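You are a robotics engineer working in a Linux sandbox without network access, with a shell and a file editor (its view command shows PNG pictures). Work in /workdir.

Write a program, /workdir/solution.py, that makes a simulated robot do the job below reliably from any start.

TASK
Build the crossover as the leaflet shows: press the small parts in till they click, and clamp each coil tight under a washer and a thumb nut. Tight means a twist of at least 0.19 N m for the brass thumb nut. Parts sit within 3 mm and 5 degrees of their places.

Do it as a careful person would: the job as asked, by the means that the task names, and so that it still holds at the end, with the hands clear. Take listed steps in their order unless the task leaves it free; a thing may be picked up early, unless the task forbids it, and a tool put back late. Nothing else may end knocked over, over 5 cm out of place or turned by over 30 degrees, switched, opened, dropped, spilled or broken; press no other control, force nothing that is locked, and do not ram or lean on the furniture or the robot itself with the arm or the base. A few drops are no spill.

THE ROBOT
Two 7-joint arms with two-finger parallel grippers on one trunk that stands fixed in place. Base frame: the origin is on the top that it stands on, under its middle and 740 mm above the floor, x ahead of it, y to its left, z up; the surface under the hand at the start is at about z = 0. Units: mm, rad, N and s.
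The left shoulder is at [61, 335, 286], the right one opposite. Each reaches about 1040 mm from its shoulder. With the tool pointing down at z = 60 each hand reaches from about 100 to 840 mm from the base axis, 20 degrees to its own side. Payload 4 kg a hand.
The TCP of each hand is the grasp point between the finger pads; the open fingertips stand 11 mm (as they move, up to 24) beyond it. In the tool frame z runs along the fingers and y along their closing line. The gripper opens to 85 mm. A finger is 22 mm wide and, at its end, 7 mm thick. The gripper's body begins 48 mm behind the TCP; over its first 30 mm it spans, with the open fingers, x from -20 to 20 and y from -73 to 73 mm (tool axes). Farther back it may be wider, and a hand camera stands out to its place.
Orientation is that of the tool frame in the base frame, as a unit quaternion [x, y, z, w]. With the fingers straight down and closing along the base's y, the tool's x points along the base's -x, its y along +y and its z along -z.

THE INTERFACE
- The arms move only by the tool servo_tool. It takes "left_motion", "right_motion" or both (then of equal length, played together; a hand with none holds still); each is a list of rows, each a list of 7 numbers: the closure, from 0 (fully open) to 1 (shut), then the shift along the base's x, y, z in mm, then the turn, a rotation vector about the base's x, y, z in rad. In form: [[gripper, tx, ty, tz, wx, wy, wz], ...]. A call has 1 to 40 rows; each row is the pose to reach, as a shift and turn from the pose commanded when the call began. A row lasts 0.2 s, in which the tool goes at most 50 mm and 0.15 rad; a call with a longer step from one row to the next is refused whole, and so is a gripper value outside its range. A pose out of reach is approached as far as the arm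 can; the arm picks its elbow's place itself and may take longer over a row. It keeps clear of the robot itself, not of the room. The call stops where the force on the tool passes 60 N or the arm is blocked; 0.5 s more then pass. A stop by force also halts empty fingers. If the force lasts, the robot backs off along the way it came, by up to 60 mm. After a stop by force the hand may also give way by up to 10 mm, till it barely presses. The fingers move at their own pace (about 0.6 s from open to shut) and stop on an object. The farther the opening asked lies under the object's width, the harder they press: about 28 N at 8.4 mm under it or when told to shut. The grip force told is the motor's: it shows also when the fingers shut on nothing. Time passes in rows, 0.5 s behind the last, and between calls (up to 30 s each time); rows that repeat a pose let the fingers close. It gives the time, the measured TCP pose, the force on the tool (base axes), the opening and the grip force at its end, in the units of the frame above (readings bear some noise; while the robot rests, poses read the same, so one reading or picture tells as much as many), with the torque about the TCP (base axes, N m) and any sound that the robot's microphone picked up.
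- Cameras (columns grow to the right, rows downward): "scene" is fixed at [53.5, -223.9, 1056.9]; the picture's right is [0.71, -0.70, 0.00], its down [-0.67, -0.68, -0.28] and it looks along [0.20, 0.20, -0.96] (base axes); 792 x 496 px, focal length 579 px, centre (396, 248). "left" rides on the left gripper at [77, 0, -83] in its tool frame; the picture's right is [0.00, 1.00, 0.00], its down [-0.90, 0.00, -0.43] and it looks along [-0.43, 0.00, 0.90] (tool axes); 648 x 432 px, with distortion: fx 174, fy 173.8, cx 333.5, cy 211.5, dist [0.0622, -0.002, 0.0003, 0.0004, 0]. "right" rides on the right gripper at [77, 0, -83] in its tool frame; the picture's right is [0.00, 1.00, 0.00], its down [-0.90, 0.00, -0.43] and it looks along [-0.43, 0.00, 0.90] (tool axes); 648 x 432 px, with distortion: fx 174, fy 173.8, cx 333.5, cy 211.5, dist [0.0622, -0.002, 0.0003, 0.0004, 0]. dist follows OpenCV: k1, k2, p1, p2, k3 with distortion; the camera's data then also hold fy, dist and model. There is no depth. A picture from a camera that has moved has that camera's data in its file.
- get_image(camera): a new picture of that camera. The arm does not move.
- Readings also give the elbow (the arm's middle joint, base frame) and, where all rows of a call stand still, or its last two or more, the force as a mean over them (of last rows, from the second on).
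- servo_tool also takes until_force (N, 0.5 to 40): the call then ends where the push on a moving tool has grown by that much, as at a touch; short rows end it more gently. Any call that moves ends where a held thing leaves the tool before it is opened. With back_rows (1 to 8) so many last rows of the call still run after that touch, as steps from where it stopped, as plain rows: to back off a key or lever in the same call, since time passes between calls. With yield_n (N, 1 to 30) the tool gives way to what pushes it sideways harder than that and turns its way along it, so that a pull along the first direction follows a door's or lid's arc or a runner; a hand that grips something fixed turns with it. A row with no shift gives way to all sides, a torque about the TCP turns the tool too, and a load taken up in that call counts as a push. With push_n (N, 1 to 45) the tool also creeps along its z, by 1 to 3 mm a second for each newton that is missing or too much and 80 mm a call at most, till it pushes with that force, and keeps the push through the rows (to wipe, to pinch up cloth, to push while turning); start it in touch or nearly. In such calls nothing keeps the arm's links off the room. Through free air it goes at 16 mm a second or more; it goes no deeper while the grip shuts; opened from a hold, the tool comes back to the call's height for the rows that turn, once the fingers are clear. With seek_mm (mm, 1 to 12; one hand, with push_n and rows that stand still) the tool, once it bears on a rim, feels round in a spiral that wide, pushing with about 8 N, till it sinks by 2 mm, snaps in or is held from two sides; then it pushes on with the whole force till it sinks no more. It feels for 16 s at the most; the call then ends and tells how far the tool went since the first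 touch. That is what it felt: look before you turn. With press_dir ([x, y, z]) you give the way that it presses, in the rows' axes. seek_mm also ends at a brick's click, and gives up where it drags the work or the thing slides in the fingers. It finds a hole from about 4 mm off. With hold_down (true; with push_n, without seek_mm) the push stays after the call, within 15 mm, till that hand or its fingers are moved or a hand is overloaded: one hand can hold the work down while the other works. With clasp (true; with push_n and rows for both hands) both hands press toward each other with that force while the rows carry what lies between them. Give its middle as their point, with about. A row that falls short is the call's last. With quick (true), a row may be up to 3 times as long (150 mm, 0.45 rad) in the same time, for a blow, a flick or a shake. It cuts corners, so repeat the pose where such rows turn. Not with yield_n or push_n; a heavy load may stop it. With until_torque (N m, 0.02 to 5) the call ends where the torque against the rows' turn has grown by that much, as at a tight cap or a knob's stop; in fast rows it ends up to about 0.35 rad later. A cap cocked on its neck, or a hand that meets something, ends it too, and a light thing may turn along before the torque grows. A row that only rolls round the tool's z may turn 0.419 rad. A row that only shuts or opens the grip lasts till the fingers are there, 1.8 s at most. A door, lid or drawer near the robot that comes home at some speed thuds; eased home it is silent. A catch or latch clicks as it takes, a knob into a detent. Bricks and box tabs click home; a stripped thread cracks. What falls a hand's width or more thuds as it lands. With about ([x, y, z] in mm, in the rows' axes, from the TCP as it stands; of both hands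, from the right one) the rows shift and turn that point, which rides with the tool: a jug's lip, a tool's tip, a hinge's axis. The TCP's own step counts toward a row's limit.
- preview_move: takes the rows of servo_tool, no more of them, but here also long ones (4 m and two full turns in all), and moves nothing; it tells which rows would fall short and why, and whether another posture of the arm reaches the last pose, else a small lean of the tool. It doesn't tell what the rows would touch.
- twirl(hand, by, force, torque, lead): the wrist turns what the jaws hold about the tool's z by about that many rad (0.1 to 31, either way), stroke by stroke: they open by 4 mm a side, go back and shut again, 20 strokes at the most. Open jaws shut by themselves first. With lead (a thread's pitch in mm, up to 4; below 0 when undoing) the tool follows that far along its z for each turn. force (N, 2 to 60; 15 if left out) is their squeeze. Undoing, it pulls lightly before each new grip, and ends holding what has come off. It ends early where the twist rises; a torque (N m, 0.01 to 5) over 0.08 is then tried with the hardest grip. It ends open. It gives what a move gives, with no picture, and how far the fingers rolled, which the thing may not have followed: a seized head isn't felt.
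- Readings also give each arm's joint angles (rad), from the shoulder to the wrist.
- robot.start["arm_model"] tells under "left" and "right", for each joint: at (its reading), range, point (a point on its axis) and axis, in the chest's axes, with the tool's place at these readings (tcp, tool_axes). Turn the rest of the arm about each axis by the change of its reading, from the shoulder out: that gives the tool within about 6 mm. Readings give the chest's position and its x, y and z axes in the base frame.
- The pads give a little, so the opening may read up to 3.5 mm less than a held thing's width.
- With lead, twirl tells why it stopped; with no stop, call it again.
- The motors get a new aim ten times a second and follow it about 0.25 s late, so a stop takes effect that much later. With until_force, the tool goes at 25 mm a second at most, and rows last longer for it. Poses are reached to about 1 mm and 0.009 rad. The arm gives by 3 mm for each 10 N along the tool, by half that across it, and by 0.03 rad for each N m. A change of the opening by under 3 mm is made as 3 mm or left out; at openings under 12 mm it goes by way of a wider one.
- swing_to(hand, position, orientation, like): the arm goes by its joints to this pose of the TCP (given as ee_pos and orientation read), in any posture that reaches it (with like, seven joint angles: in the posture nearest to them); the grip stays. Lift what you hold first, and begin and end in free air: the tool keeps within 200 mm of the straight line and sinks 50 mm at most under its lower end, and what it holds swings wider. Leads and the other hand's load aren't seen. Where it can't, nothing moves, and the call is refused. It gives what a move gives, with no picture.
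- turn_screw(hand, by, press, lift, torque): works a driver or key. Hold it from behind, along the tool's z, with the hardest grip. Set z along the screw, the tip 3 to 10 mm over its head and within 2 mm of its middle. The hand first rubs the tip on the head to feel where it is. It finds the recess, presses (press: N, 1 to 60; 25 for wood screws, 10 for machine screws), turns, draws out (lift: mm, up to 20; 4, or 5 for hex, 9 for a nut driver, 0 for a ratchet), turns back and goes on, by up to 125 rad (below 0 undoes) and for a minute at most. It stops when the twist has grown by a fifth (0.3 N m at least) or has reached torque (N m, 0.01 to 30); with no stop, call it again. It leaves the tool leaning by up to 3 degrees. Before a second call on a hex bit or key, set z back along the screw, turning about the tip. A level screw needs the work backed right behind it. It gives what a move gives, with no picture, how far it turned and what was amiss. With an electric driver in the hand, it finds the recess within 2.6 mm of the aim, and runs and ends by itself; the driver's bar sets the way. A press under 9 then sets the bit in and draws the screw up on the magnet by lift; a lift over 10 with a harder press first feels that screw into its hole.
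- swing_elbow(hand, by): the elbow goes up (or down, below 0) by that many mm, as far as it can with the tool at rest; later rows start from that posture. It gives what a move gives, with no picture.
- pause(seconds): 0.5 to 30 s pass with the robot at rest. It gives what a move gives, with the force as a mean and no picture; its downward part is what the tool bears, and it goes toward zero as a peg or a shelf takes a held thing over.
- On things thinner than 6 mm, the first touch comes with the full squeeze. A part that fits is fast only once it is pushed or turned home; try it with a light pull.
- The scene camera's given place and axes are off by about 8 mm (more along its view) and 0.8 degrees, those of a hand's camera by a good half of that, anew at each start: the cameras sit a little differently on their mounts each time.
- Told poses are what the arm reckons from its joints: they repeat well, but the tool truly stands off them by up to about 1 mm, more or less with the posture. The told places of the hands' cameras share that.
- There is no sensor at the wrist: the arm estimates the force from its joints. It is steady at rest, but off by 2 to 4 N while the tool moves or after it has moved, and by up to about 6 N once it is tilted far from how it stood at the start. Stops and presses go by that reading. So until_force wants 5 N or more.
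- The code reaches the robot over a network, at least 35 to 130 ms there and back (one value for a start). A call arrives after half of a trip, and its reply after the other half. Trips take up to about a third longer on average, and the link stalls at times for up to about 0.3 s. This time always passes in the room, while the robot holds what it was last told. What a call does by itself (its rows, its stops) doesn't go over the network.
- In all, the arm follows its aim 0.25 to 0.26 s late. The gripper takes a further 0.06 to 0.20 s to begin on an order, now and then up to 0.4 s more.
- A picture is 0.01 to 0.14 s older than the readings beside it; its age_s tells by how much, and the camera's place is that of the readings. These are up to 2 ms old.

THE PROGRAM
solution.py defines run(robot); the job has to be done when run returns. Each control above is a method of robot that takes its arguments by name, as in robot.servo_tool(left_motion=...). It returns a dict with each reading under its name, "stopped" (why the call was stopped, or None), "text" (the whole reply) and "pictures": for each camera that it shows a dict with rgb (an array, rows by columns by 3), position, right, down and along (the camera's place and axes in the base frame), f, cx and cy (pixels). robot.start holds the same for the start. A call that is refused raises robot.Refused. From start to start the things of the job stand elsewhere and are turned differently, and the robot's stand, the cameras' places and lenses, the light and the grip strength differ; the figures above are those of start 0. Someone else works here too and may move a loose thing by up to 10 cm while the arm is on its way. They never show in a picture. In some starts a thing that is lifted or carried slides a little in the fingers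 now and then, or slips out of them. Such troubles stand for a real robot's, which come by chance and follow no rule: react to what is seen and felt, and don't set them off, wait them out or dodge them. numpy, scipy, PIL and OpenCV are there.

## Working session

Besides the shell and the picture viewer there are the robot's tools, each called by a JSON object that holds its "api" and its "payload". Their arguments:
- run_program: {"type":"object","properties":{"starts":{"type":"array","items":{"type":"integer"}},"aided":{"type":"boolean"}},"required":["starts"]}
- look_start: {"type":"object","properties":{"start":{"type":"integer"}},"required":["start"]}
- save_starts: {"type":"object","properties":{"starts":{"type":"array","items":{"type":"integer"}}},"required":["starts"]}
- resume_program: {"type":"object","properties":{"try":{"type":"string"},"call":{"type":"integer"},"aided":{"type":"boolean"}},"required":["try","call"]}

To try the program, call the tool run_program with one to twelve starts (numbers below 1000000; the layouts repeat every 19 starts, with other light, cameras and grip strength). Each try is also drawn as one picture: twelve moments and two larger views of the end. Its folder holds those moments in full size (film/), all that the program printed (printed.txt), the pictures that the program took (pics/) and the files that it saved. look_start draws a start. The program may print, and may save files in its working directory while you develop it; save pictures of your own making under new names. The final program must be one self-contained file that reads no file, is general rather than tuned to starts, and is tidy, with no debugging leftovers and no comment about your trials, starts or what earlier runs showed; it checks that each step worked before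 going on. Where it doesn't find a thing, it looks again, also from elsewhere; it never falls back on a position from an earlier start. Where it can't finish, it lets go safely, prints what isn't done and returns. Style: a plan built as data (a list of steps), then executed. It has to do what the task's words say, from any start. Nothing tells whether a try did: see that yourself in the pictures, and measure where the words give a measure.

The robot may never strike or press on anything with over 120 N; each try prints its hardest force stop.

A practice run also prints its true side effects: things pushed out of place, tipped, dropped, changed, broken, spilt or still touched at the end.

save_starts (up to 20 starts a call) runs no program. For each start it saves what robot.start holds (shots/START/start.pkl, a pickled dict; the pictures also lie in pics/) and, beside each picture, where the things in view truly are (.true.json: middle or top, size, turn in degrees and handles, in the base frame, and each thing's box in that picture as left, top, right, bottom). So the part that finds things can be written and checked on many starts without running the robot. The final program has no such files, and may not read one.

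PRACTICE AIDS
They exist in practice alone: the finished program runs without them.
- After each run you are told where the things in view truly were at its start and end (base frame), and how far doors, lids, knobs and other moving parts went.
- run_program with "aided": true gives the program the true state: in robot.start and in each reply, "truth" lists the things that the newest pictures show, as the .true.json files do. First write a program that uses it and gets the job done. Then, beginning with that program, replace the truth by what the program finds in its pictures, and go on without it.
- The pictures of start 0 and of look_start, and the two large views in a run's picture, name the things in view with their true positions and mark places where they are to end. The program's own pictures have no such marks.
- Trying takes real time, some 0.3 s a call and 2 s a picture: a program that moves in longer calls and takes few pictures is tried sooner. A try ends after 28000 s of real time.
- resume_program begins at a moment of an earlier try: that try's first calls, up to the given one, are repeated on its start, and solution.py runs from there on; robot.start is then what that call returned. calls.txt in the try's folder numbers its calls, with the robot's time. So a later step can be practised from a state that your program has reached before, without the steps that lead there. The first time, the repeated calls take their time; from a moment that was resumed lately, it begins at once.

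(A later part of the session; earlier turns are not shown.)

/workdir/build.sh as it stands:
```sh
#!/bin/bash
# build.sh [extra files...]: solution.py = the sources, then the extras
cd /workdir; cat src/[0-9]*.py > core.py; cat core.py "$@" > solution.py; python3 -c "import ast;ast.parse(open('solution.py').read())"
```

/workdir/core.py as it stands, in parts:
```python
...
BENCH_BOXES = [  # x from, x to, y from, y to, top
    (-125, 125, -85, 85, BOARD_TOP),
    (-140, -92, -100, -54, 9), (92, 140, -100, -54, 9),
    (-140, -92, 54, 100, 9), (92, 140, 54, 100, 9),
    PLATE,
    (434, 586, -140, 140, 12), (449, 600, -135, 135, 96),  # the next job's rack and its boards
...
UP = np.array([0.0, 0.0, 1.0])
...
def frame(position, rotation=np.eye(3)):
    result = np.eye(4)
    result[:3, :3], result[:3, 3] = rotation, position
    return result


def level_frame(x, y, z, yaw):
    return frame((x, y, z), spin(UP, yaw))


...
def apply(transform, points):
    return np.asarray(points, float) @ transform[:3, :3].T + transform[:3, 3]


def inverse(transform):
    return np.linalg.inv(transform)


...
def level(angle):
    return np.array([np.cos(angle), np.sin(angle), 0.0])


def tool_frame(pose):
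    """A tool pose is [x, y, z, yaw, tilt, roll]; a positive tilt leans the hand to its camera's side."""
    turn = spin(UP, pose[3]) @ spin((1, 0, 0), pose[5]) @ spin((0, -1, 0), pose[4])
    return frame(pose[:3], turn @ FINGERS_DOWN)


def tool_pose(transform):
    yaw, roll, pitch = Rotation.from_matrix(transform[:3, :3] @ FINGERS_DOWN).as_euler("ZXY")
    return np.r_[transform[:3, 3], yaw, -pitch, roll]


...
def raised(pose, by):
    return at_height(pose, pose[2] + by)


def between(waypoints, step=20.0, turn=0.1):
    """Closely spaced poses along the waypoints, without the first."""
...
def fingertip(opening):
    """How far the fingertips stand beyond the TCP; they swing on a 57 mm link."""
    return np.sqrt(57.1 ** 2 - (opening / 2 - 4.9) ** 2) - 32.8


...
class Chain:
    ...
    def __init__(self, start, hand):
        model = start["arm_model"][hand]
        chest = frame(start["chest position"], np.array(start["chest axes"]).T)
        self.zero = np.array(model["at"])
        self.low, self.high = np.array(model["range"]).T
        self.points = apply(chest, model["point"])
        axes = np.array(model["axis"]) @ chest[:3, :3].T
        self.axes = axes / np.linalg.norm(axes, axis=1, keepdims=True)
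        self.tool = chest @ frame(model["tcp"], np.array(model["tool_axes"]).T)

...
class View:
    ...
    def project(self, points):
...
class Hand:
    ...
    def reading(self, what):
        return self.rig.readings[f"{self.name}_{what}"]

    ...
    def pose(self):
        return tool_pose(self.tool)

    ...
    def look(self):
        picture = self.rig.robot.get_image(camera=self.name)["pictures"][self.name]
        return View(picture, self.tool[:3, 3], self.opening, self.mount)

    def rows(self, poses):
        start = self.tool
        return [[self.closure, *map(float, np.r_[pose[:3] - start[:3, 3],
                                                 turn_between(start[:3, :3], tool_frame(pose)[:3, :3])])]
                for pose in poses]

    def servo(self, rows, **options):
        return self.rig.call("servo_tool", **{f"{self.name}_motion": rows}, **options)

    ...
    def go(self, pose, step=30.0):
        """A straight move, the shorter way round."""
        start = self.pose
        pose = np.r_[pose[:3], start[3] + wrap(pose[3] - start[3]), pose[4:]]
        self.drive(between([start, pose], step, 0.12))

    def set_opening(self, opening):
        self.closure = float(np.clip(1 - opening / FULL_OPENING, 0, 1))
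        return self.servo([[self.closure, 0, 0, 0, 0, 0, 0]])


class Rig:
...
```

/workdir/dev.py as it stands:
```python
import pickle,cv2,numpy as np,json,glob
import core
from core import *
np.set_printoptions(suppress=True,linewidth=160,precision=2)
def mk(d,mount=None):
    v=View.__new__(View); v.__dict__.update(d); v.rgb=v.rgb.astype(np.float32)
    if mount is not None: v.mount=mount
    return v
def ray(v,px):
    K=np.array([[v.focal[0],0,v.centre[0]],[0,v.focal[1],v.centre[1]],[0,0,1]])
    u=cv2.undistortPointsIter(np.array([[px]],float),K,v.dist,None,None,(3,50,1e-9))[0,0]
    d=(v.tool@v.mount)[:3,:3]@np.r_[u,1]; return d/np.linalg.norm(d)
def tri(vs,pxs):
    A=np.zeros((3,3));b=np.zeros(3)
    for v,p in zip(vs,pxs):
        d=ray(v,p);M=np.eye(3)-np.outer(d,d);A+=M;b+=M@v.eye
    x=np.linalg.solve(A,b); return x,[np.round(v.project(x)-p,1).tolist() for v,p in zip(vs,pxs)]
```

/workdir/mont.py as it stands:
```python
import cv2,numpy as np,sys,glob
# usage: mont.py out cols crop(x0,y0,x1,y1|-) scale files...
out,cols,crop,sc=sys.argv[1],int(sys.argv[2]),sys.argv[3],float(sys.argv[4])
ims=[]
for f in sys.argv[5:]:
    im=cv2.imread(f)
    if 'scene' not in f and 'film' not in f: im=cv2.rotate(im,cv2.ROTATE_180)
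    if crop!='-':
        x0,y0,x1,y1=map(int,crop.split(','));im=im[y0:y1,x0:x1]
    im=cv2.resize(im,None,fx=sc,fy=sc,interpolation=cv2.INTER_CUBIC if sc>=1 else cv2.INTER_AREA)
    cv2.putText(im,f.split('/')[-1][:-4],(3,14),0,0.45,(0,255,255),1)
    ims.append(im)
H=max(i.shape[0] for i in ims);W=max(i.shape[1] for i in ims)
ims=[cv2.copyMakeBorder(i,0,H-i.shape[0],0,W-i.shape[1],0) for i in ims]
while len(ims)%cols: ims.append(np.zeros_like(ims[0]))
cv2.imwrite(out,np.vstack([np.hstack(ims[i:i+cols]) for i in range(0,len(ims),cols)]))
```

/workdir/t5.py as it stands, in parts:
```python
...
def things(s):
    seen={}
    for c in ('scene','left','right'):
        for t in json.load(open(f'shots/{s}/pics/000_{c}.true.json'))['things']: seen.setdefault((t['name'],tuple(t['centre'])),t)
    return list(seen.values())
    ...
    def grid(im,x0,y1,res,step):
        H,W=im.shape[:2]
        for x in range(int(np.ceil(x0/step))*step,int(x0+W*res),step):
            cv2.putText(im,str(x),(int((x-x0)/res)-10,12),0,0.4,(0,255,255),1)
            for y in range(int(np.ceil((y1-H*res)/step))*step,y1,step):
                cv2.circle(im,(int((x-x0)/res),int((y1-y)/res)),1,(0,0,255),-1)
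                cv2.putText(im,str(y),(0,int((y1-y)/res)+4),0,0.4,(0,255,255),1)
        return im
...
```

```bash
cd /workdir && cut -c1-420 runs/011_start0/printed.txt | head -22; P=runs/011_start0/pics; python3 mont.py v/m.png 4 170,100,470,330 1.5 $(ls $P/*left.png | tail -n +2)
```

```text
{'stopped': None, 'time': 9.8, 'left_ee_pos': [207.6, 43.1, 28.0], 'left_orientation': [0.004, 1.0, -0.001, 0.0], 'left_contact_force': [-1.0, 2.4, 2.2], 'left_mean force': [-0.75, 2.74, 2.11], 'left_wrist_torque': [-0.29, -0.11, -0.12], 'left_grip_width': 52.9, 'left_grasp_force': 22.7}
[ 4.27900000e+02  9.90000000e+01  8.51000000e+01 -0.00000000e+00
 -0.00000000e+00 -1.99999933e-03] [428.73992411  99.73583995   0.        ]
{'stopped': None, 'time': 18.9, 'left_ee_pos': [428.9, 99.3, 39.9], 'left_orientation': [0.0, 1.0, -0.002, -0.001], 'left_contact_force': [-2.5, 2.2, 6.1], 'left_wrist_torque': [-0.28, -0.29, -0.09], 'left_grip_width': 52.9, 'left_grasp_force': 22.7}
bottom at 12.050213675647264
{'name': 'large copper coil', 'centre': [428.0, 99.0, 25.0], 'size': [54.0, 54.0, 26.0], 'yaw': 41.0, 'tilt': 0, 'foot_top_z': [12.0, 38.0]}
{'stopped': None, 'time': 28.1, 'left_ee_pos': [429.5, 190.5, 25.5], 'left_orientation': [-0.293, 0.956, -0.003, 0.002], 'left_contact_force': [-0.4, 1.5, 0.6], 'left_mean force': [-0.72, 1.45, 0.97], 'left_wrist_torque': [-0.22, -0.2, 0.0], 'left_grip_width': 28.1, 'left_grasp_force': 25.9}
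[ 4.29000000e+02  1.00100000e+02  8.19000000e+01 -4.00400663e-03
  2.00799931e-03 -3.99597467e-03] [428.73992411  99.73583995   0.        ]
{'stopped': None, 'time': 35.0, 'left_ee_pos': [428.9, 99.3, 63.5], 'left_orientation': [-0.002, 1.0, 0.001, -0.001], 'left_contact_force': [-2.0, 2.1, 7.8], 'left_wrist_torque': [-0.07, -0.22, -0.06], 'left_grip_width': 28.1, 'left_grasp_force': 26.3}
bottom at 38.42979510415098
{'name': 'nylon clamp washer', 'centre': [429.0, 100.0, 42.0], 'size': [28.0, 28.0, 8.0], 'yaw': -61.0, 'tilt': 0, 'foot_top_z': [38.0, 46.0]}
{'stopped': None, 'time': 44.0, 'left_ee_pos': [485.9, 182.2, 31.5], 'left_orientation': [0.001, 1.0, 0.0, 0.001], 'left_contact_force': [-1.9, 0.1, 10.7], 'left_mean force': [-1.74, 0.01, 9.56], 'left_wrist_torque': [-0.07, 0.1, -0.12], 'left_grip_width': 25.3, 'left_grasp_force': 22.4}
[ 4.27800000e+02  9.97000000e+01  8.38000000e+01  2.00000000e-06
 -2.00000133e-03 -1.99999733e-03] [428.73992411  99.73583995   0.        ]
{'stopped': "stopped in row 4 (left hand): the force on the tool changed by as much as was asked; the commanded pose now lies on the row's line, as far along as the tool got", 'time': 49.2, 'left_ee_pos': [428.2, 99.6, 83.7], 'left_orientation': [0.0, 1.0, 0.0, -0.001], 'left_contact_force': [0.2, 1.2, 2.6], 'left_wrist_torque': [-0.13, 0.14, -0.04], 'left_grip_width': 25.3, 'left_grasp_force': 22.8, 'stopped in row 
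bottom at 55.977438133078216
{'name': 'brass thumb nut', 'centre': [428.0, 100.0, 59.0], 'size': [26.0, 26.0, 15.0], 'yaw': 76.0, 'tilt': 0, 'foot_top_z': [52.0, 67.0]}
time: 49.2
left_ee_pos: [428.2, 99.6, 83.7]
left_orientation: [0.0, 1.0, 0.0, -0.001]
left_contact_force: [0.2, 1.2, 2.6]
```

View /workdir/v/m.png

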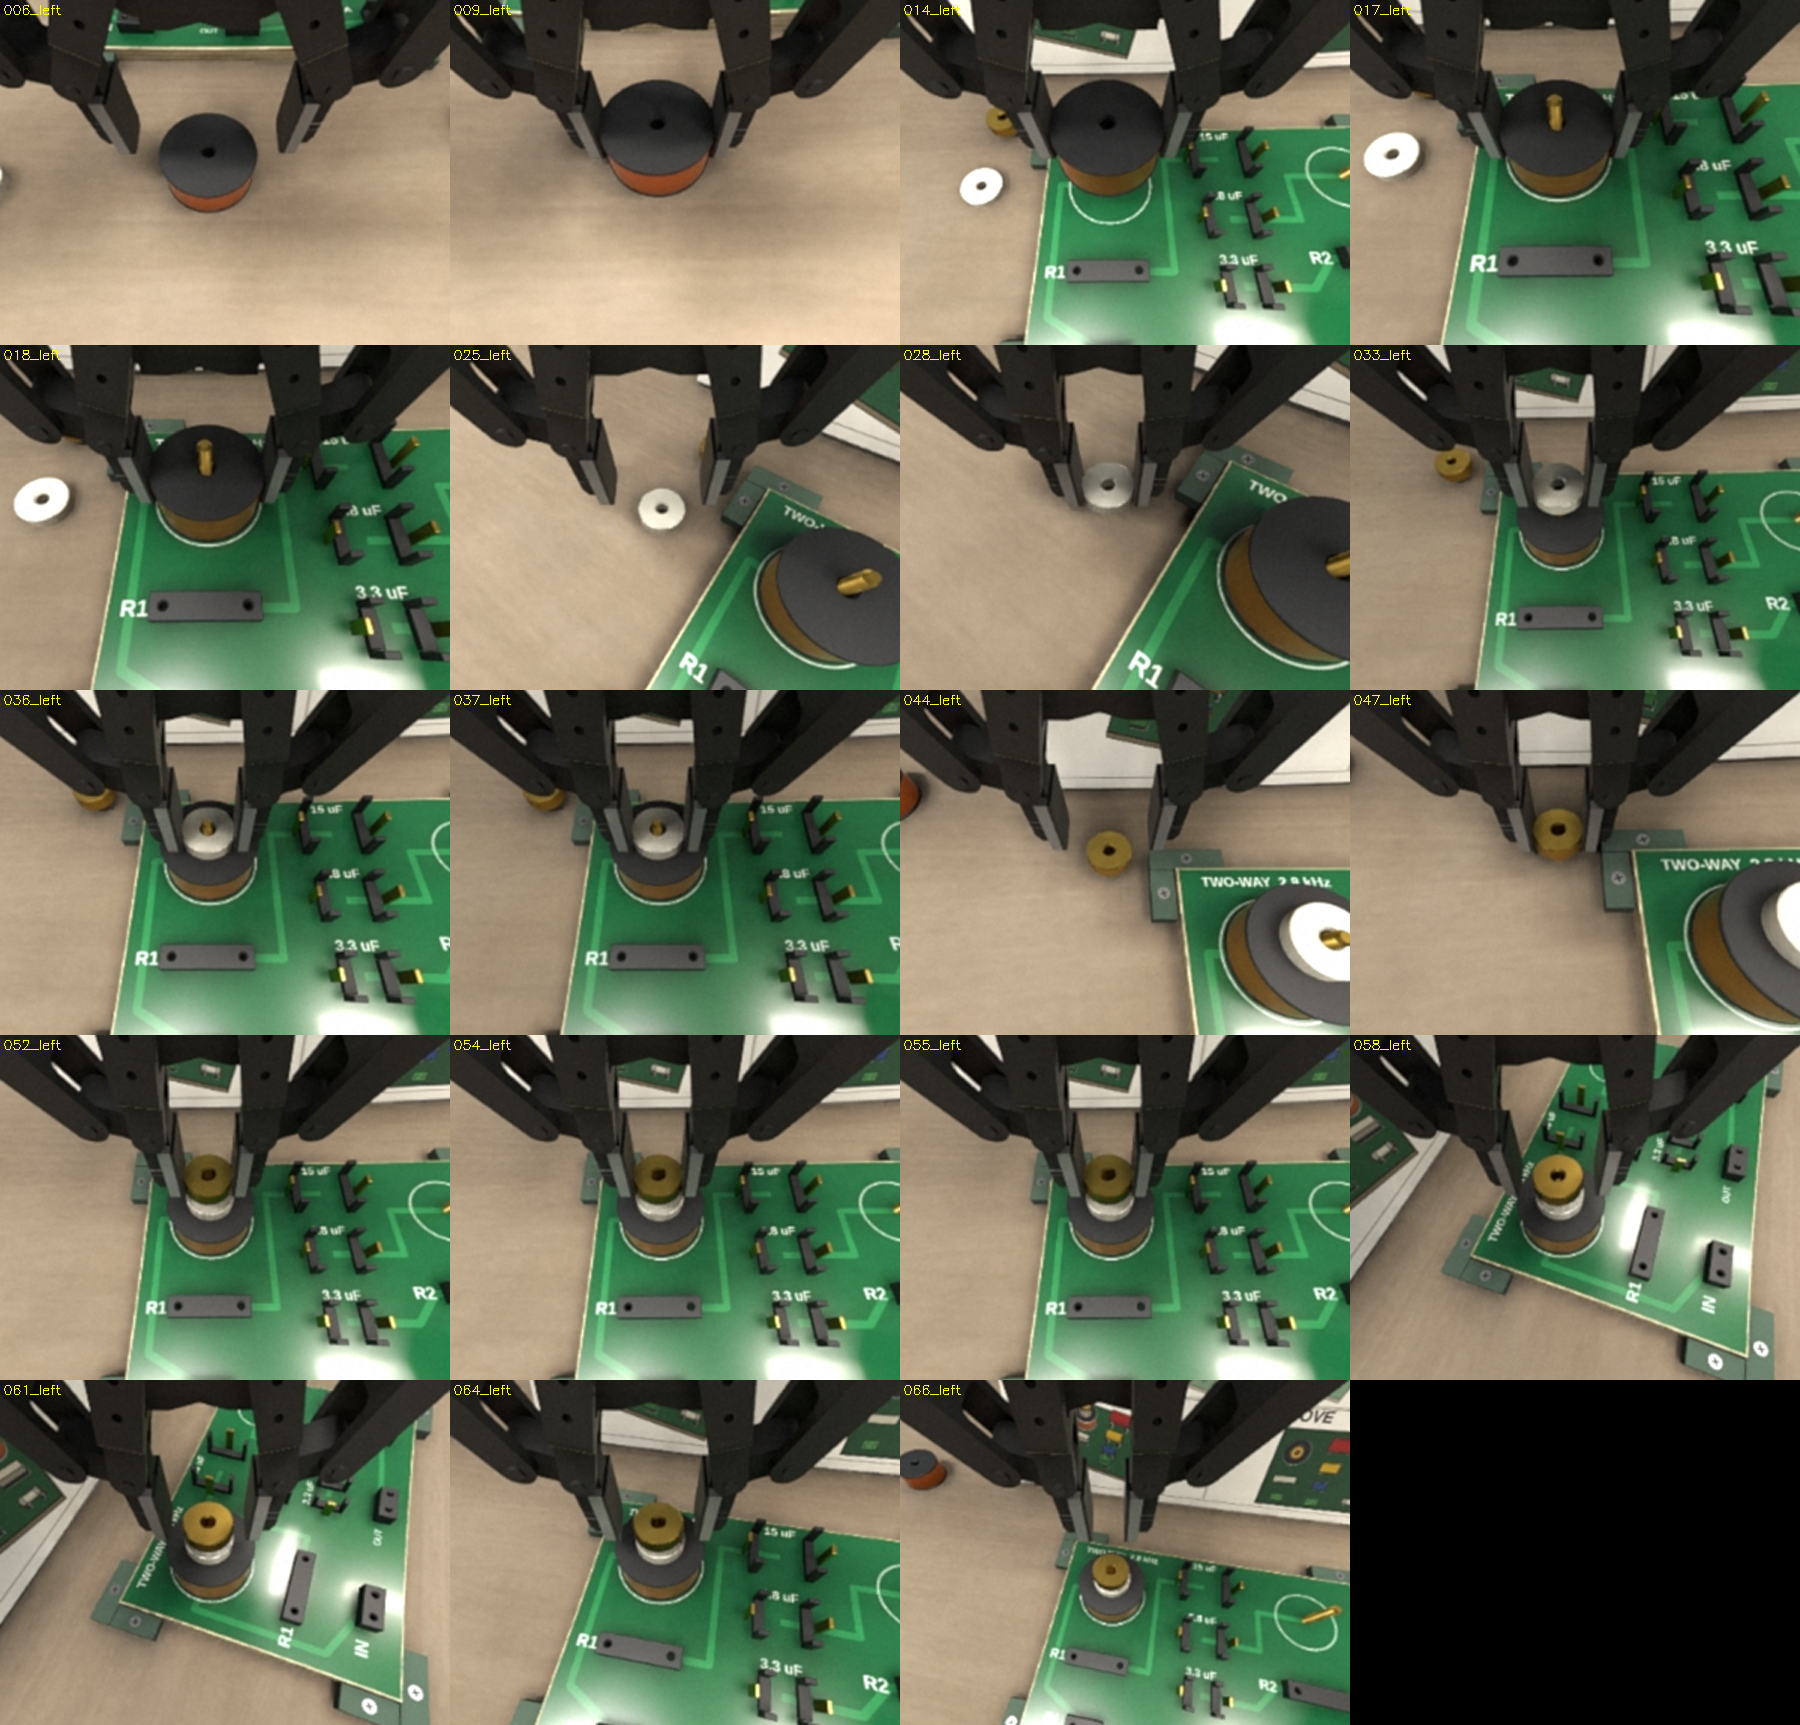

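```bash
cd /workdir && tail -5 runs/011_start0/calls.txt; cat > x4.py <<'E'

def truth(rig,h,name,near):
    t=rig.robot.get_image(camera=h.name)['truth']
    c=[o for o in t if name in o['name']]
    o=min(c,key=lambda o:np.linalg.norm(np.array(o['centre'][:2])-near[:2])); print('  ',o['centre'],o['yaw'],o['tilt'],o['foot_top_z']); return o
def brief(h,tag=''):
    r=h.rig.readings
    print(tag,np.round(h.pose,2).tolist(),'F',h.reading('contact_force'),'T',h.reading('wrist_torque'),'w',h.opening,h.reading('grasp_force'),(r['stopped'] or '')[:60],r.get('heard'))
def run(robot):
    import pickle
    robot.start.setdefault('arm_model',ARM)
    rig=Rig(robot); L,R=rig.hands
    h=L; brief(h); h.set_opening(0); brief(h)
    for i in range(5):
        r=h.servo([[1,0,0,0,0,0,-.03*k] for k in range(1,3)]); brief(h,'turn')
        if abs(h.reading('wrist_torque')[2])>.3: break
    h.set_opening(40); brief(h); truth(rig,h,'nut',np.array([428,100]))
    h.go(raised(h.pose,100)); h.go(np.array([300,380,335,0,0,0]))
    B=level_frame(389.88,20.59,0,-np.pi/2-.002); C=B@inverse(level_frame(390,20,0,-np.pi/2))
    h=R; p=apply(C,(241,-134,0)); z=2+fingertip(27); y=np.radians(-7)
    h.go(np.array([p[0],p[1],120,y,0,0])); h.set_opening(40); h.go(np.array([p[0],p[1],z+25,y,0,0])); h.look(); h.go(np.array([p[0],p[1],z,y,0,0]),10)
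    h.set_opening(15); brief(h,'grip'); h.look(); h.go(raised(h.pose,50)); h.go(np.array([200,-50,z+50,-1.57,0,0])); h.go(np.array([170,0,z+50,-3.14,0,0])); h.go(np.array([170,0,z+.5,-3.14,0,0]),10); h.set_opening(40)
    h.go(raised(h.pose,60)); o=truth(rig,h,'plug',np.array([170,0]))
    h.go(np.array([170,0,z+60,-1.57,0,0]));h.go(np.array([170,0,z+60,0,0,0]))
    t=np.radians(60); tip=fingertip(27); p=apply(C,o['centre'])+(4,0,0); y=np.radians(o['yaw']-90)
    # the pad's low corner lies under the body's middle
    T=tool_frame(np.array([0,0,0,y,-t,0])); c=apply(T,(-11,0,tip)); q=np.r_[p[:2],1.2]-c
    G=np.r_[q,y,-t,0]; h.go(raised(G,40)); h.look(); h.go(raised(G,10),10); h.go(G,4); brief(h,'low'); h.look(); h.set_opening(15); brief(h,'grip'); h.look()
    part=frame(np.r_[p[:2],7.5],np.array([level(y+np.pi/2),UP,level(y)]).T); held=inverse(h.tool)@part; print(np.round(held,2))
    h.go(raised(h.pose,80)); h.look(); truth(rig,h,'plug',p)
    seat=B@frame((0,-67,29.5)); S=tool_pose(seat@inverse(held))
    if abs(S[3])>1: S=tool_pose(seat@level_frame(0,0,0,np.pi)@inverse(held))
    print('S',S); h.go(raised(S,60)); h.go(raised(S,12),10); h.go(raised(S,11)); brief(h,'hover'); h.look(); truth(rig,h,'plug',S)
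    h.servo(h.rows(between([h.pose,raised(S,-6)],1)),until_force=12); brief(h,'in'); truth(rig,h,'plug',S)
    h.servo(h.rows(between([h.pose,raised(S,-10)],1)),until_force=15); brief(h,'in'); truth(rig,h,'plug',S)
    h.set_opening(40); h.go(raised(h.pose,50)); truth(rig,h,'plug',S)
E
python3 - <<'E'
import pickle
s=pickle.load(open('/workdir/shots/0/start.pkl','rb'))
open('/workdir/xarm.py','w').write('\nARM='+repr(s['arm_model'])+'\n')
E
./build.sh xarm.py x4.py
```

```text
51 180.9 s get_image
52 233.7 s twirl
53 233.8 s get_image
54 234.8 s servo_tool
55 234.9 s get_image
```

{"api": "resume_program", "payload": {"try": "011_start0", "call": 52, "aided": true}}

```text
start 0: the program ran to its end; ended at 297 s after 48 calls; force stops 0; side effects: none; picture: runs/012_start0/film.png
truly, at the start (base frame, mm): large copper coil middle [207.0, 44.0, 13.0], turned 41.0 degrees; nylon clamp washer middle [429.0, 192.0, 4.0], turned -27.0 degrees; small copper coil middle [531.0, 335.0, 10.0], turned 8.0 degrees; nylon clamp washer middle [197.0, 178.0, 4.0], turned -165.0 degrees; brass thumb nut middle [485.0, 184.0, 8.0], turned 79.0 degrees; brass thumb nut middle [311.0, 302.0, 8.0], turned 37.0 degrees; red capacitor middle [482.0, -258.0, 25.0], turned -42.0 degrees; yellow capacitor middle [265.0, -360.0, 10.0], turned -149.0 degrees; blue capacitor middle [543.0, -306.0, 8.0], turned -144.0 degrees; cartridge fuse middle [226.0, -199.0, 6.0], turned -132.0 degrees; ceramic resistor middle [410.0, -376.0, 7.0], turned -151.0 degrees; ceramic resistor middle [131.0, -104.0, 7.0], turned -11.0 degrees; terminal plug middle [241.0, -134.0, 8.0], turned -97.0 degrees; terminal plug middle [416.0, -154.0, 8.0], turned 99.0 degrees; leaflet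 middle [640.0, 27.0, 133.0], turned -89.0 degrees; crossover board middle [390.0, 20.0, 27.0], turned -90.0 degrees
truly, at the end (base frame, mm): large copper coil middle [427.0, 99.0, 25.0], turned 42.0 degrees; nylon clamp washer middle [428.0, 99.0, 42.0], turned -61.0 degrees; small copper coil middle [531.0, 335.0, 10.0], turned 8.0 degrees; brass thumb nut middle [428.0, 100.0, 53.0], turned 27.0 degrees; brass thumb nut middle [311.0, 302.0, 8.0], turned 37.0 degrees; red capacitor middle [482.0, -258.0, 25.0], turned -42.0 degrees; yellow capacitor middle [265.0, -360.0, 10.0], turned -149.0 degrees; blue capacitor middle [543.0, -306.0, 8.0], turned -144.0 degrees; ceramic resistor middle [410.0, -376.0, 7.0], turned -151.0 degrees; ceramic resistor middle [131.0, -104.0, 7.0], turned -11.0 degrees; terminal plug middle [323.0, 19.0, 26.0], turned 90.0 degrees; terminal plug middle [416.0, -154.0, 8.0], turned 99.0 degrees; crossover board middle [390.0, 20.0, 27.0], turned -90.0 degrees; leaflet middle [640.0, 27.0, 133.0], turned -89.0 degrees
 [428.0, 100.1, 79.6, 0.19, 0.02, -0.0] F [-1.3, 2.4, 3.5] T [-0.27, -0.18, -0.02] w 38.4 0.0 the twist at the wrist rose to the torque asked for None
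 [428.0, 100.2, 79.7, 0.19, 0.01, -0.0] F [-1.2, 2.5, 3.5] T [-0.4, -0.15, 0.0] w 25.3 27.8  None
turn [428.4, 100.3, 79.7, 0.14, 0.02, -0.0] F [-0.3, 0.8, 2.5] T [-0.12, -0.05, 0.26] w 25.5 27.7  None
turn [428.5, 100.4, 80.0, 0.08, 0.02, -0.0] F [-0.2, 0.4, 3.0] T [-0.23, -0.03, 0.23] w 25.5 28.1  None
turn [428.5, 100.4, 80.0, 0.02, 0.02, -0.0] F [-1.2, 1.3, 2.8] T [-0.22, -0.27, 0.16] w 26.0 27.7  None
turn [428.6, 100.3, 80.0, -0.04, 0.02, -0.0] F [-1.7, 1.1, 2.3] T [-0.2, -0.26, 0.09] w 26.0 28.2  None
turn [428.4, 100.3, 80.0, -0.1, 0.02, -0.0] F [-0.4, 1.7, 2.6] T [-0.2, -0.12, 0.07] w 26.0 28.0  None
 [428.3, 100.3, 79.9, -0.11, 0.02, -0.0] F [-0.9, 1.6, 2.5] T [-0.23, -0.16, -0.15] w 39.6 0.0  None
   [428.0, 100.0, 53.0] 27.0 0 [46.0, 61.0]
grip [240.9, -132.2, 25.8, -0.12, 0.0, 0.0] F [-0.3, 0.7, -2.2] T [-0.12, -0.05, 0.01] w 27.1 28.0  None
   [170.0, -1.0, 8.0] 90.0 90 [0.0, 15.0]
low [189.0, -0.4, 22.8, -0.0, -1.04, -0.0] F [-2.9, 0.0, -1.9] T [0.17, -0.25, 0.0] w 40.0 0.1  None
grip [189.3, -0.8, 22.6, -0.0, -1.04, -0.0] F [-2.8, -0.7, -1.4] T [0.21, -0.32, -0.07] w 26.9 27.8  None
[[ 0.    0.86 -0.5  -5.25]
 [ 1.   -0.    0.    0.81]
 [ 0.   -0.5  -0.86 20.97]
 [ 0.    0.    0.    1.  ]]
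   [170.0, -1.0, 88.0] 90.0 90 [80.0, 95.0]
S [ 3.07778504e+02  1.99241598e+01  4.49615600e+01 -3.99261707e-03
  5.28034702e-01  3.46905808e-03]
hover [307.6, 19.7, 55.7, -0.0, 0.53, 0.01] F [-0.7, -0.5, -2.1] T [0.07, -0.28, 0.08] w 26.9 28.2  None
   [323.0, 20.0, 37.0] 90.0 0 [24.0, 50.0]
in [307.2, 20.6, 50.0, -0.01, 0.54, 0.01] F [1.1, 3.2, 0.1] T [-0.04, -0.04, 0.09] w 26.9 28.1 stopped in row 12 (right hand): the force on the tool change None
   [323.0, 20.0, 32.0] 90.0 1 [18.0, 45.0]
in [307.1, 20.0, 44.9, -0.0, 0.53, -0.0] F [-0.9, 3.4, -1.8] T [-0.13, -0.04, 0.0] w 26.9 27.3 stopped in row 15 (right hand): the force on the tool change snap
   [323.0, 20.0, 26.0] 90.0 0 [13.0, 39.0]
   [323.0, 19.0, 26.0] 90.0 0 [13.0, 39.0]
```

```bash
cd /workdir && cat > x5.py <<'E'

def truth(rig,h,name,near):
    t=rig.robot.get_image(camera=h.name)['truth']
    c=[o for o in t if name in o['name']]
    o=min(c,key=lambda o:np.linalg.norm(np.array(o['centre'][:2])-near[:2])); return o
def run(robot):
    robot.start.setdefault('arm_model',ARM)
    rig=Rig(robot); L,R=rig.hands; h=L
    def step(a,tag,look=True):
        r=h.servo([[h.closure,0,0,0,0,0,a]]*3)
        print(tag,round(np.degrees(h.pose[3]),1),h.reading('wrist_torque')[2],h.opening,truth(rig,h,'nut',np.array([428,100]))['yaw'] if look else '',r.get('heard') or '')
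    for i in range(4): step(-.05,'free-',0)
    for i in range(4): step(.05,'free+',0)
    h.set_opening(0)
    for i in range(12): step(.06,'undo')
    for i in range(24): step(-.045,'tight')
    h.set_opening(40); step(-.05,'free-');step(-.05,'free-',0)
E
./build.sh xarm.py x5.py
```

```text
(no output)
```

{"api": "resume_program", "payload": {"try": "011_start0", "call": 52, "aided": true}}

```text
start 0: the program ran to its end; ended at 296 s after 85 calls; force stops 0; side effects: none; picture: runs/013_start0/film.png
truly, at the start (base frame, mm): large copper coil middle [207.0, 44.0, 13.0], turned 41.0 degrees; nylon clamp washer middle [429.0, 192.0, 4.0], turned -27.0 degrees; small copper coil middle [531.0, 335.0, 10.0], turned 8.0 degrees; nylon clamp washer middle [197.0, 178.0, 4.0], turned -165.0 degrees; brass thumb nut middle [485.0, 184.0, 8.0], turned 79.0 degrees; brass thumb nut middle [311.0, 302.0, 8.0], turned 37.0 degrees; red capacitor middle [482.0, -258.0, 25.0], turned -42.0 degrees; yellow capacitor middle [265.0, -360.0, 10.0], turned -149.0 degrees; blue capacitor middle [543.0, -306.0, 8.0], turned -144.0 degrees; cartridge fuse middle [226.0, -199.0, 6.0], turned -132.0 degrees; ceramic resistor middle [410.0, -376.0, 7.0], turned -151.0 degrees; ceramic resistor middle [131.0, -104.0, 7.0], turned -11.0 degrees; terminal plug middle [241.0, -134.0, 8.0], turned -97.0 degrees; terminal plug middle [416.0, -154.0, 8.0], turned 99.0 degrees; leaflet middle [640.0, 27.0, 133.0], turned -89.0 degrees; crossover board middle [390.0, 20.0, 27.0], turned -90.0 degrees
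truly, at the end (base frame, mm): large copper coil middle [427.0, 100.0, 25.0], turned 41.0 degrees; nylon clamp washer middle [428.0, 100.0, 42.0], turned -61.0 degrees; small copper coil middle [531.0, 335.0, 10.0], turned 8.0 degrees; nylon clamp washer middle [197.0, 178.0, 4.0], turned -165.0 degrees; brass thumb nut middle [428.0, 100.0, 53.0], turned 27.0 degrees; brass thumb nut middle [311.0, 302.0, 8.0], turned 37.0 degrees; red capacitor middle [482.0, -258.0, 25.0], turned -42.0 degrees; yellow capacitor middle [265.0, -360.0, 10.0], turned -149.0 degrees; blue capacitor middle [543.0, -306.0, 8.0], turned -144.0 degrees; cartridge fuse middle [226.0, -199.0, 6.0], turned -132.0 degrees; ceramic resistor middle [410.0, -376.0, 7.0], turned -151.0 degrees; ceramic resistor middle [131.0, -104.0, 7.0], turned -11.0 degrees; terminal plug middle [241.0, -134.0, 8.0], turned -97.0 degrees; terminal plug middle [416.0, -154.0, 8.0], turned 99.0 degrees; crossover board middle [390.0, 20.0, 27.0], turned -90.0 degrees; leaflet middle [640.0, 27.0, 133.0], turned -89.0 degrees
free- 8.3 -0.07 38.4  
free- 5.4 -0.09 38.4  
free- 2.6 -0.06 38.4  
free- -0.3 0.01 38.4  
free+ 2.5 0.04 38.4  
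free+ 5.3 0.03 38.4  
free+ 8.1 -0.04 38.4  
free+ 11.2 0.08 38.4  
undo 14.1 -0.32 25.3 29.0 
undo 17.4 -0.16 25.3 30.0 
undo 20.8 -0.25 25.3 33.0 
undo 24.5 -0.18 25.3 37.0 
undo 27.9 -0.22 25.3 40.0 
undo 31.6 -0.14 25.3 44.0 
undo 35.0 -0.09 25.3 48.0 
undo 38.3 -0.12 25.3 51.0 
undo 42.1 -0.1 25.3 55.0 
undo 45.3 -0.07 25.3 58.0 
undo 48.7 -0.09 25.3 61.0 
undo 52.1 -0.05 25.3 65.0 
tight 49.9 0.07 25.3 62.0 
tight 47.2 0.05 25.3 60.0 
tight 44.7 0.04 25.3 57.0 
tight 42.2 -0.04 25.3 55.0 
tight 39.4 -0.07 25.3 52.0 
tight 37.0 -0.06 25.3 50.0 
tight 34.4 -0.07 25.3 48.0 
tight 31.8 -0.02 25.3 46.0 
tight 29.4 -0.03 25.3 44.0 
tight 26.8 0.0 25.3 42.0 
tight 24.0 0.02 25.3 39.0 
tight 21.7 0.17 25.3 37.0 
tight 19.0 0.0 25.3 35.0 
tight 16.7 0.14 25.3 34.0 
tight 13.8 0.19 25.3 32.0 
tight 11.6 0.13 25.3 30.0 
tight 8.9 0.32 25.5 28.0 
tight 6.1 0.24 25.5 28.0 
tight 3.7 0.12 25.5 27.0 
tight 1.0 0.21 26.0 27.0 
tight -1.3 0.08 26.0 27.0 
tight -3.9 0.07 26.0 27.0 
tight -6.5 0.07 26.0 27.0 
tight -9.4 -0.06 25.5 27.0 
free- -12.5 -0.17 39.6 27.0 
free- -15.2 -0.13 39.6
```

```bash
cd /workdir && python3 mont.py v/m.png 4 40,110,608,432 0.8 $(for i in $(seq 0 18); do ls shots/$i/pics/*left.png; done)
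```

```text
(no output)
```

View /workdir/v/m.png

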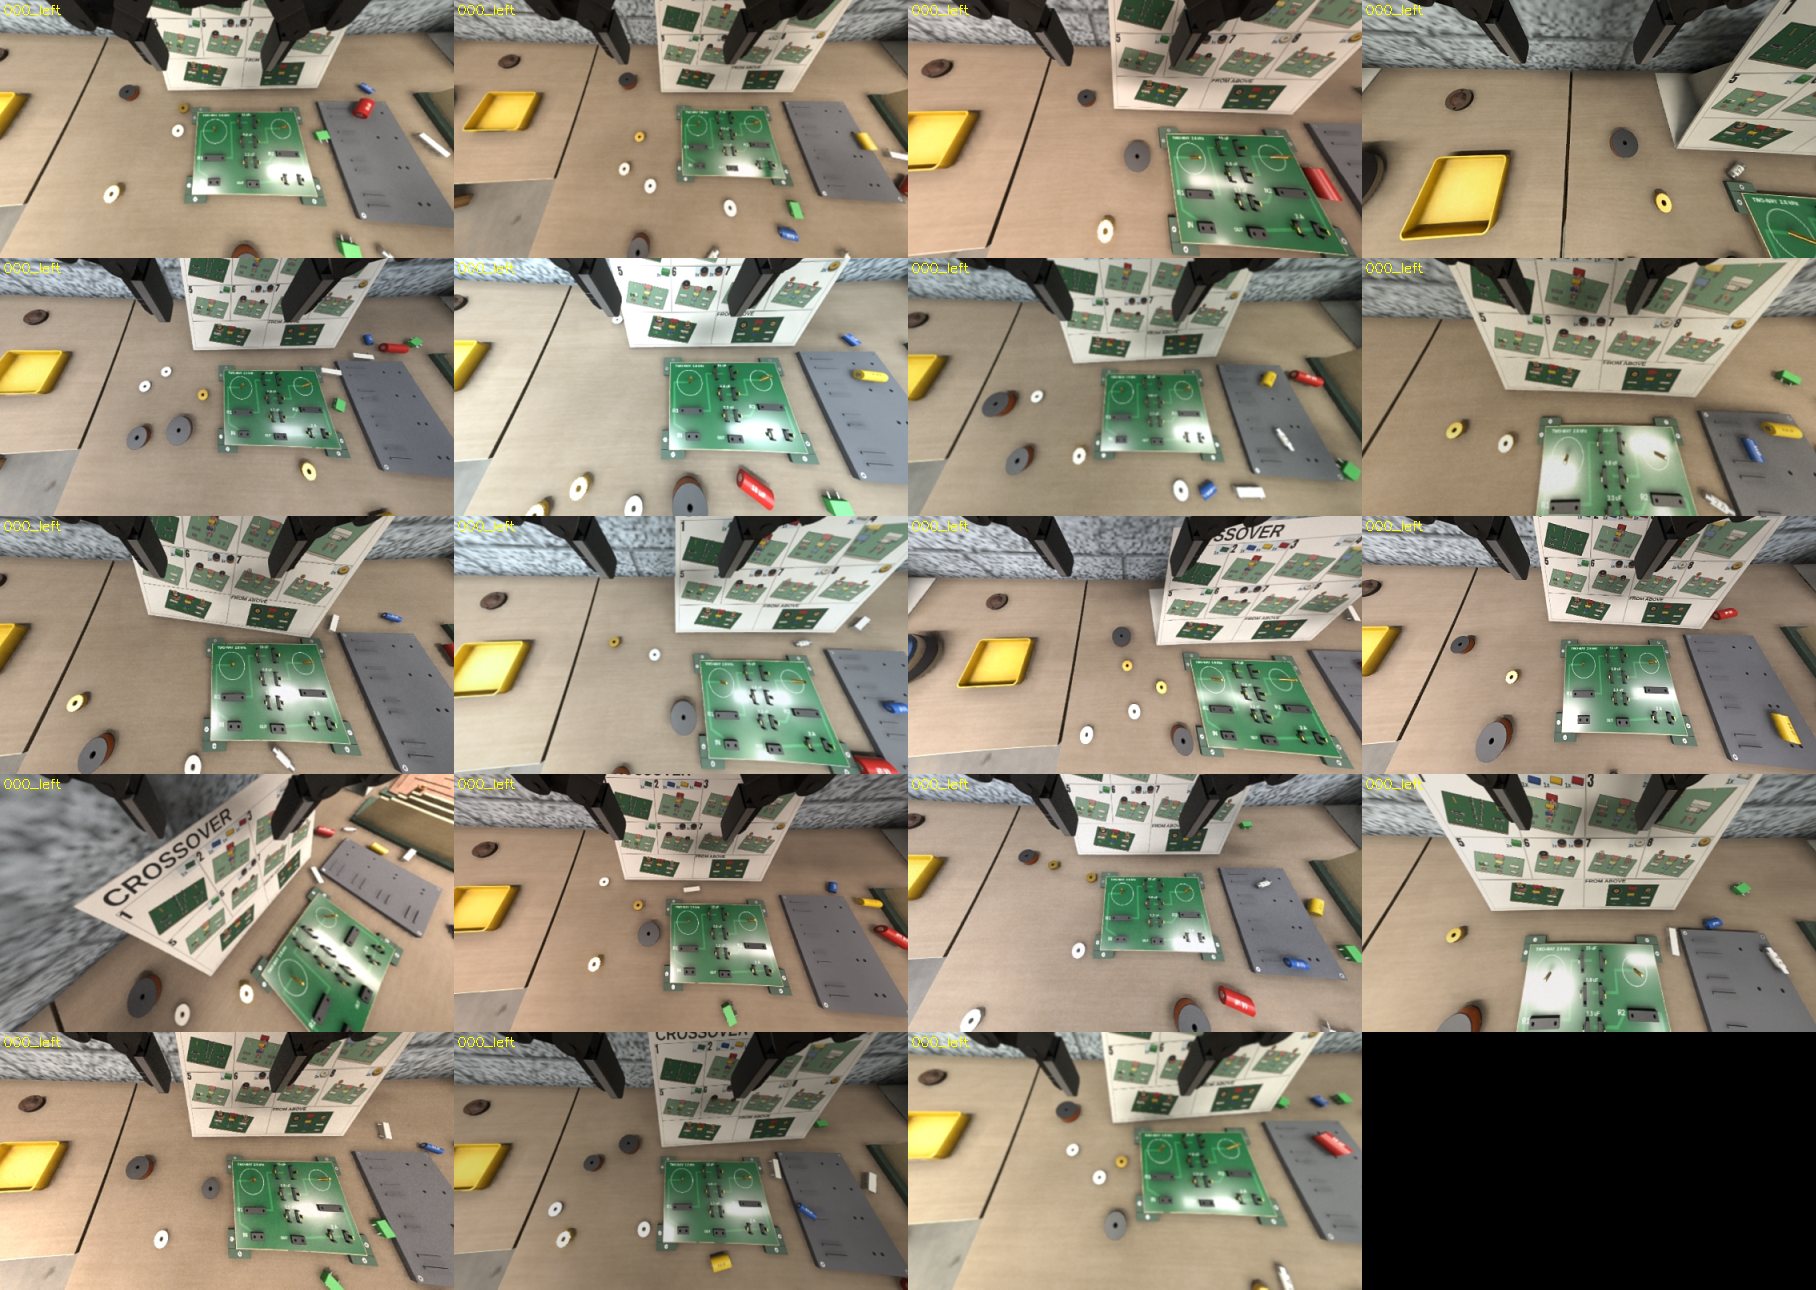

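```bash
cd /workdir && cat t5.py | head -30; cat > t8.py <<'E'
from dev import *
import io,contextlib
with contextlib.redirect_stdout(io.StringIO()):
    from t5 import things,bpose
P=[]
for s in range(19):
    T=things(s); T=T if isinstance(T,list) else list(T.values())
    b=[o for o in T if 'crossover board' in o['name']][0]; B=level_frame(*b['centre'][:2],0,np.radians(b['yaw']))
    for o in T:
        q=apply(inverse(B),o['centre'])
        if o['name']=='leaflet' and abs(q[0])<200: print(s,len(T),'leaflet',q,o['yaw']-b['yaw'],o['size'])
        if any(k in o['name'] for k in('coil','washer','nut','capac','fuse','resistor','plug')):
            P.append(q)
            if o['tilt'] not in (0,90) or ('plug' in o['name'] or 'resis' in o['name']) and o['tilt']!=90: print('   ',s,o)
P=np.array(P);print(P.min(0),P.max(0),len(P))
im=np.full((800,1200,3),255,np.uint8)
for q in P: cv2.circle(im,(int(600+q[0]),int(400-q[1])),4,(0,0,255),-1)
for b in BENCH_BOXES: cv2.rectangle(im,(600+b[0],400-b[2]),(600+b[1],400-b[3]),(0,0,0))
cv2.imwrite('v/m.png',im)
log=pickle.load(open('runs/006_start0/log.pkl','rb')); cal=log['cal']
vs=[mk(log['high'][0],cal['left'][0]),mk(log['high'][1],cal['right'][0])]
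F=level_frame(640,27,0,np.radians(-89)); ims=[]
for v in vs:
    im=cv2.resize(v.rgb[...,::-1].astype(np.uint8),None,fx=1.4,fy=1.4,interpolation=cv2.INTER_CUBIC)
    for p in v.project(apply(F,grid((-210,210),np.linspace(-96.5,96.5,9),(0,265)))): cv2.circle(im,tuple(((p+.5)*1.4).astype(int)),2,(0,0,255),-1)
    ims.append(cv2.rotate(im,1))
cv2.imwrite('v/m2.png',np.hstack(ims))
E
python3 t8.py
```

```text
from cam0 import *
import json
from scipy.optimize import least_squares
def things(s):
    seen={}
    for c in ('scene','left','right'):
        for t in json.load(open(f'shots/{s}/pics/000_{c}.true.json'))['things']: seen.setdefault((t['name'],tuple(t['centre'])),t)
    return list(seen.values())
def bpose(s):
    for t in things(s):
        if t['name']=='crossover board': return (*t['centre'][:2],np.radians(t['yaw']))
    for t in things(s):
        if t['name']=='spine board':
            a=np.radians(t['yaw']-90); return (t['centre'][0]-456*np.cos(a),t['centre'][1]-456*np.sin(a),a)
def scam(s):
    p=pickle.load(open(f'shots/{s}/start.pkl','rb'))['pictures']['scene']
    T=[t for t in json.load(open(f'shots/{s}/pics/000_scene.true.json'))['things'] if t['size'][0]<60 and 'box' in t]
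    P=np.array([t['centre'] for t in T]);U=np.array([[(t['box'][0]+t['box'][2])/2,(t['box'][1]+t['box'][3])/2] for t in T])-.5
    r=least_squares(lambda x:np.r_[(Cam(p,x).proj(P)-U).ravel()/.5,x/np.array([8,8,15,.015,.015,.015])],np.zeros(6),loss='soft_l1')
    return Cam(p,r.x)
if __name__=='__main__':
    cams={s:scam(s) for s in range(19)}; poses={s:bpose(s) for s in range(19)}
    pickle.dump((cams,poses),open('scams.pkl','wb'))
    print({s:np.round(poses[s],2).tolist() for s in poses})
    def grid(im,x0,y1,res,step):
        H,W=im.shape[:2]
        for x in range(int(np.ceil(x0/step))*step,int(x0+W*res),step):
            cv2.putText(im,str(x),(int((x-x0)/res)-10,12),0,0.4,(0,255,255),1)
            for y in range(int(np.ceil((y1-H*res)/step))*step,y1,step):
                cv2.circle(im,(int((x-x0)/res),int((y1-y)/res)),1,(0,0,255),-1)
0 16 leaflet [ -7. 250. 133.] 1.0 [420.0, 193.0, 265.0]Traceback (most recent call last):
  File "/workdir/t8.py", line 8, in <module>
    b=[o for o in T if 'crossover board' in o['name']][0]; B=level_frame(*b['centre'][:2],0,np.radians(b['yaw']))
      ~~~~~~~~~~~~~~~~~~~~~~~~~~~~~~~~~~~~~~~~~~~~~~~~^^^
IndexError: list index out of range
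```

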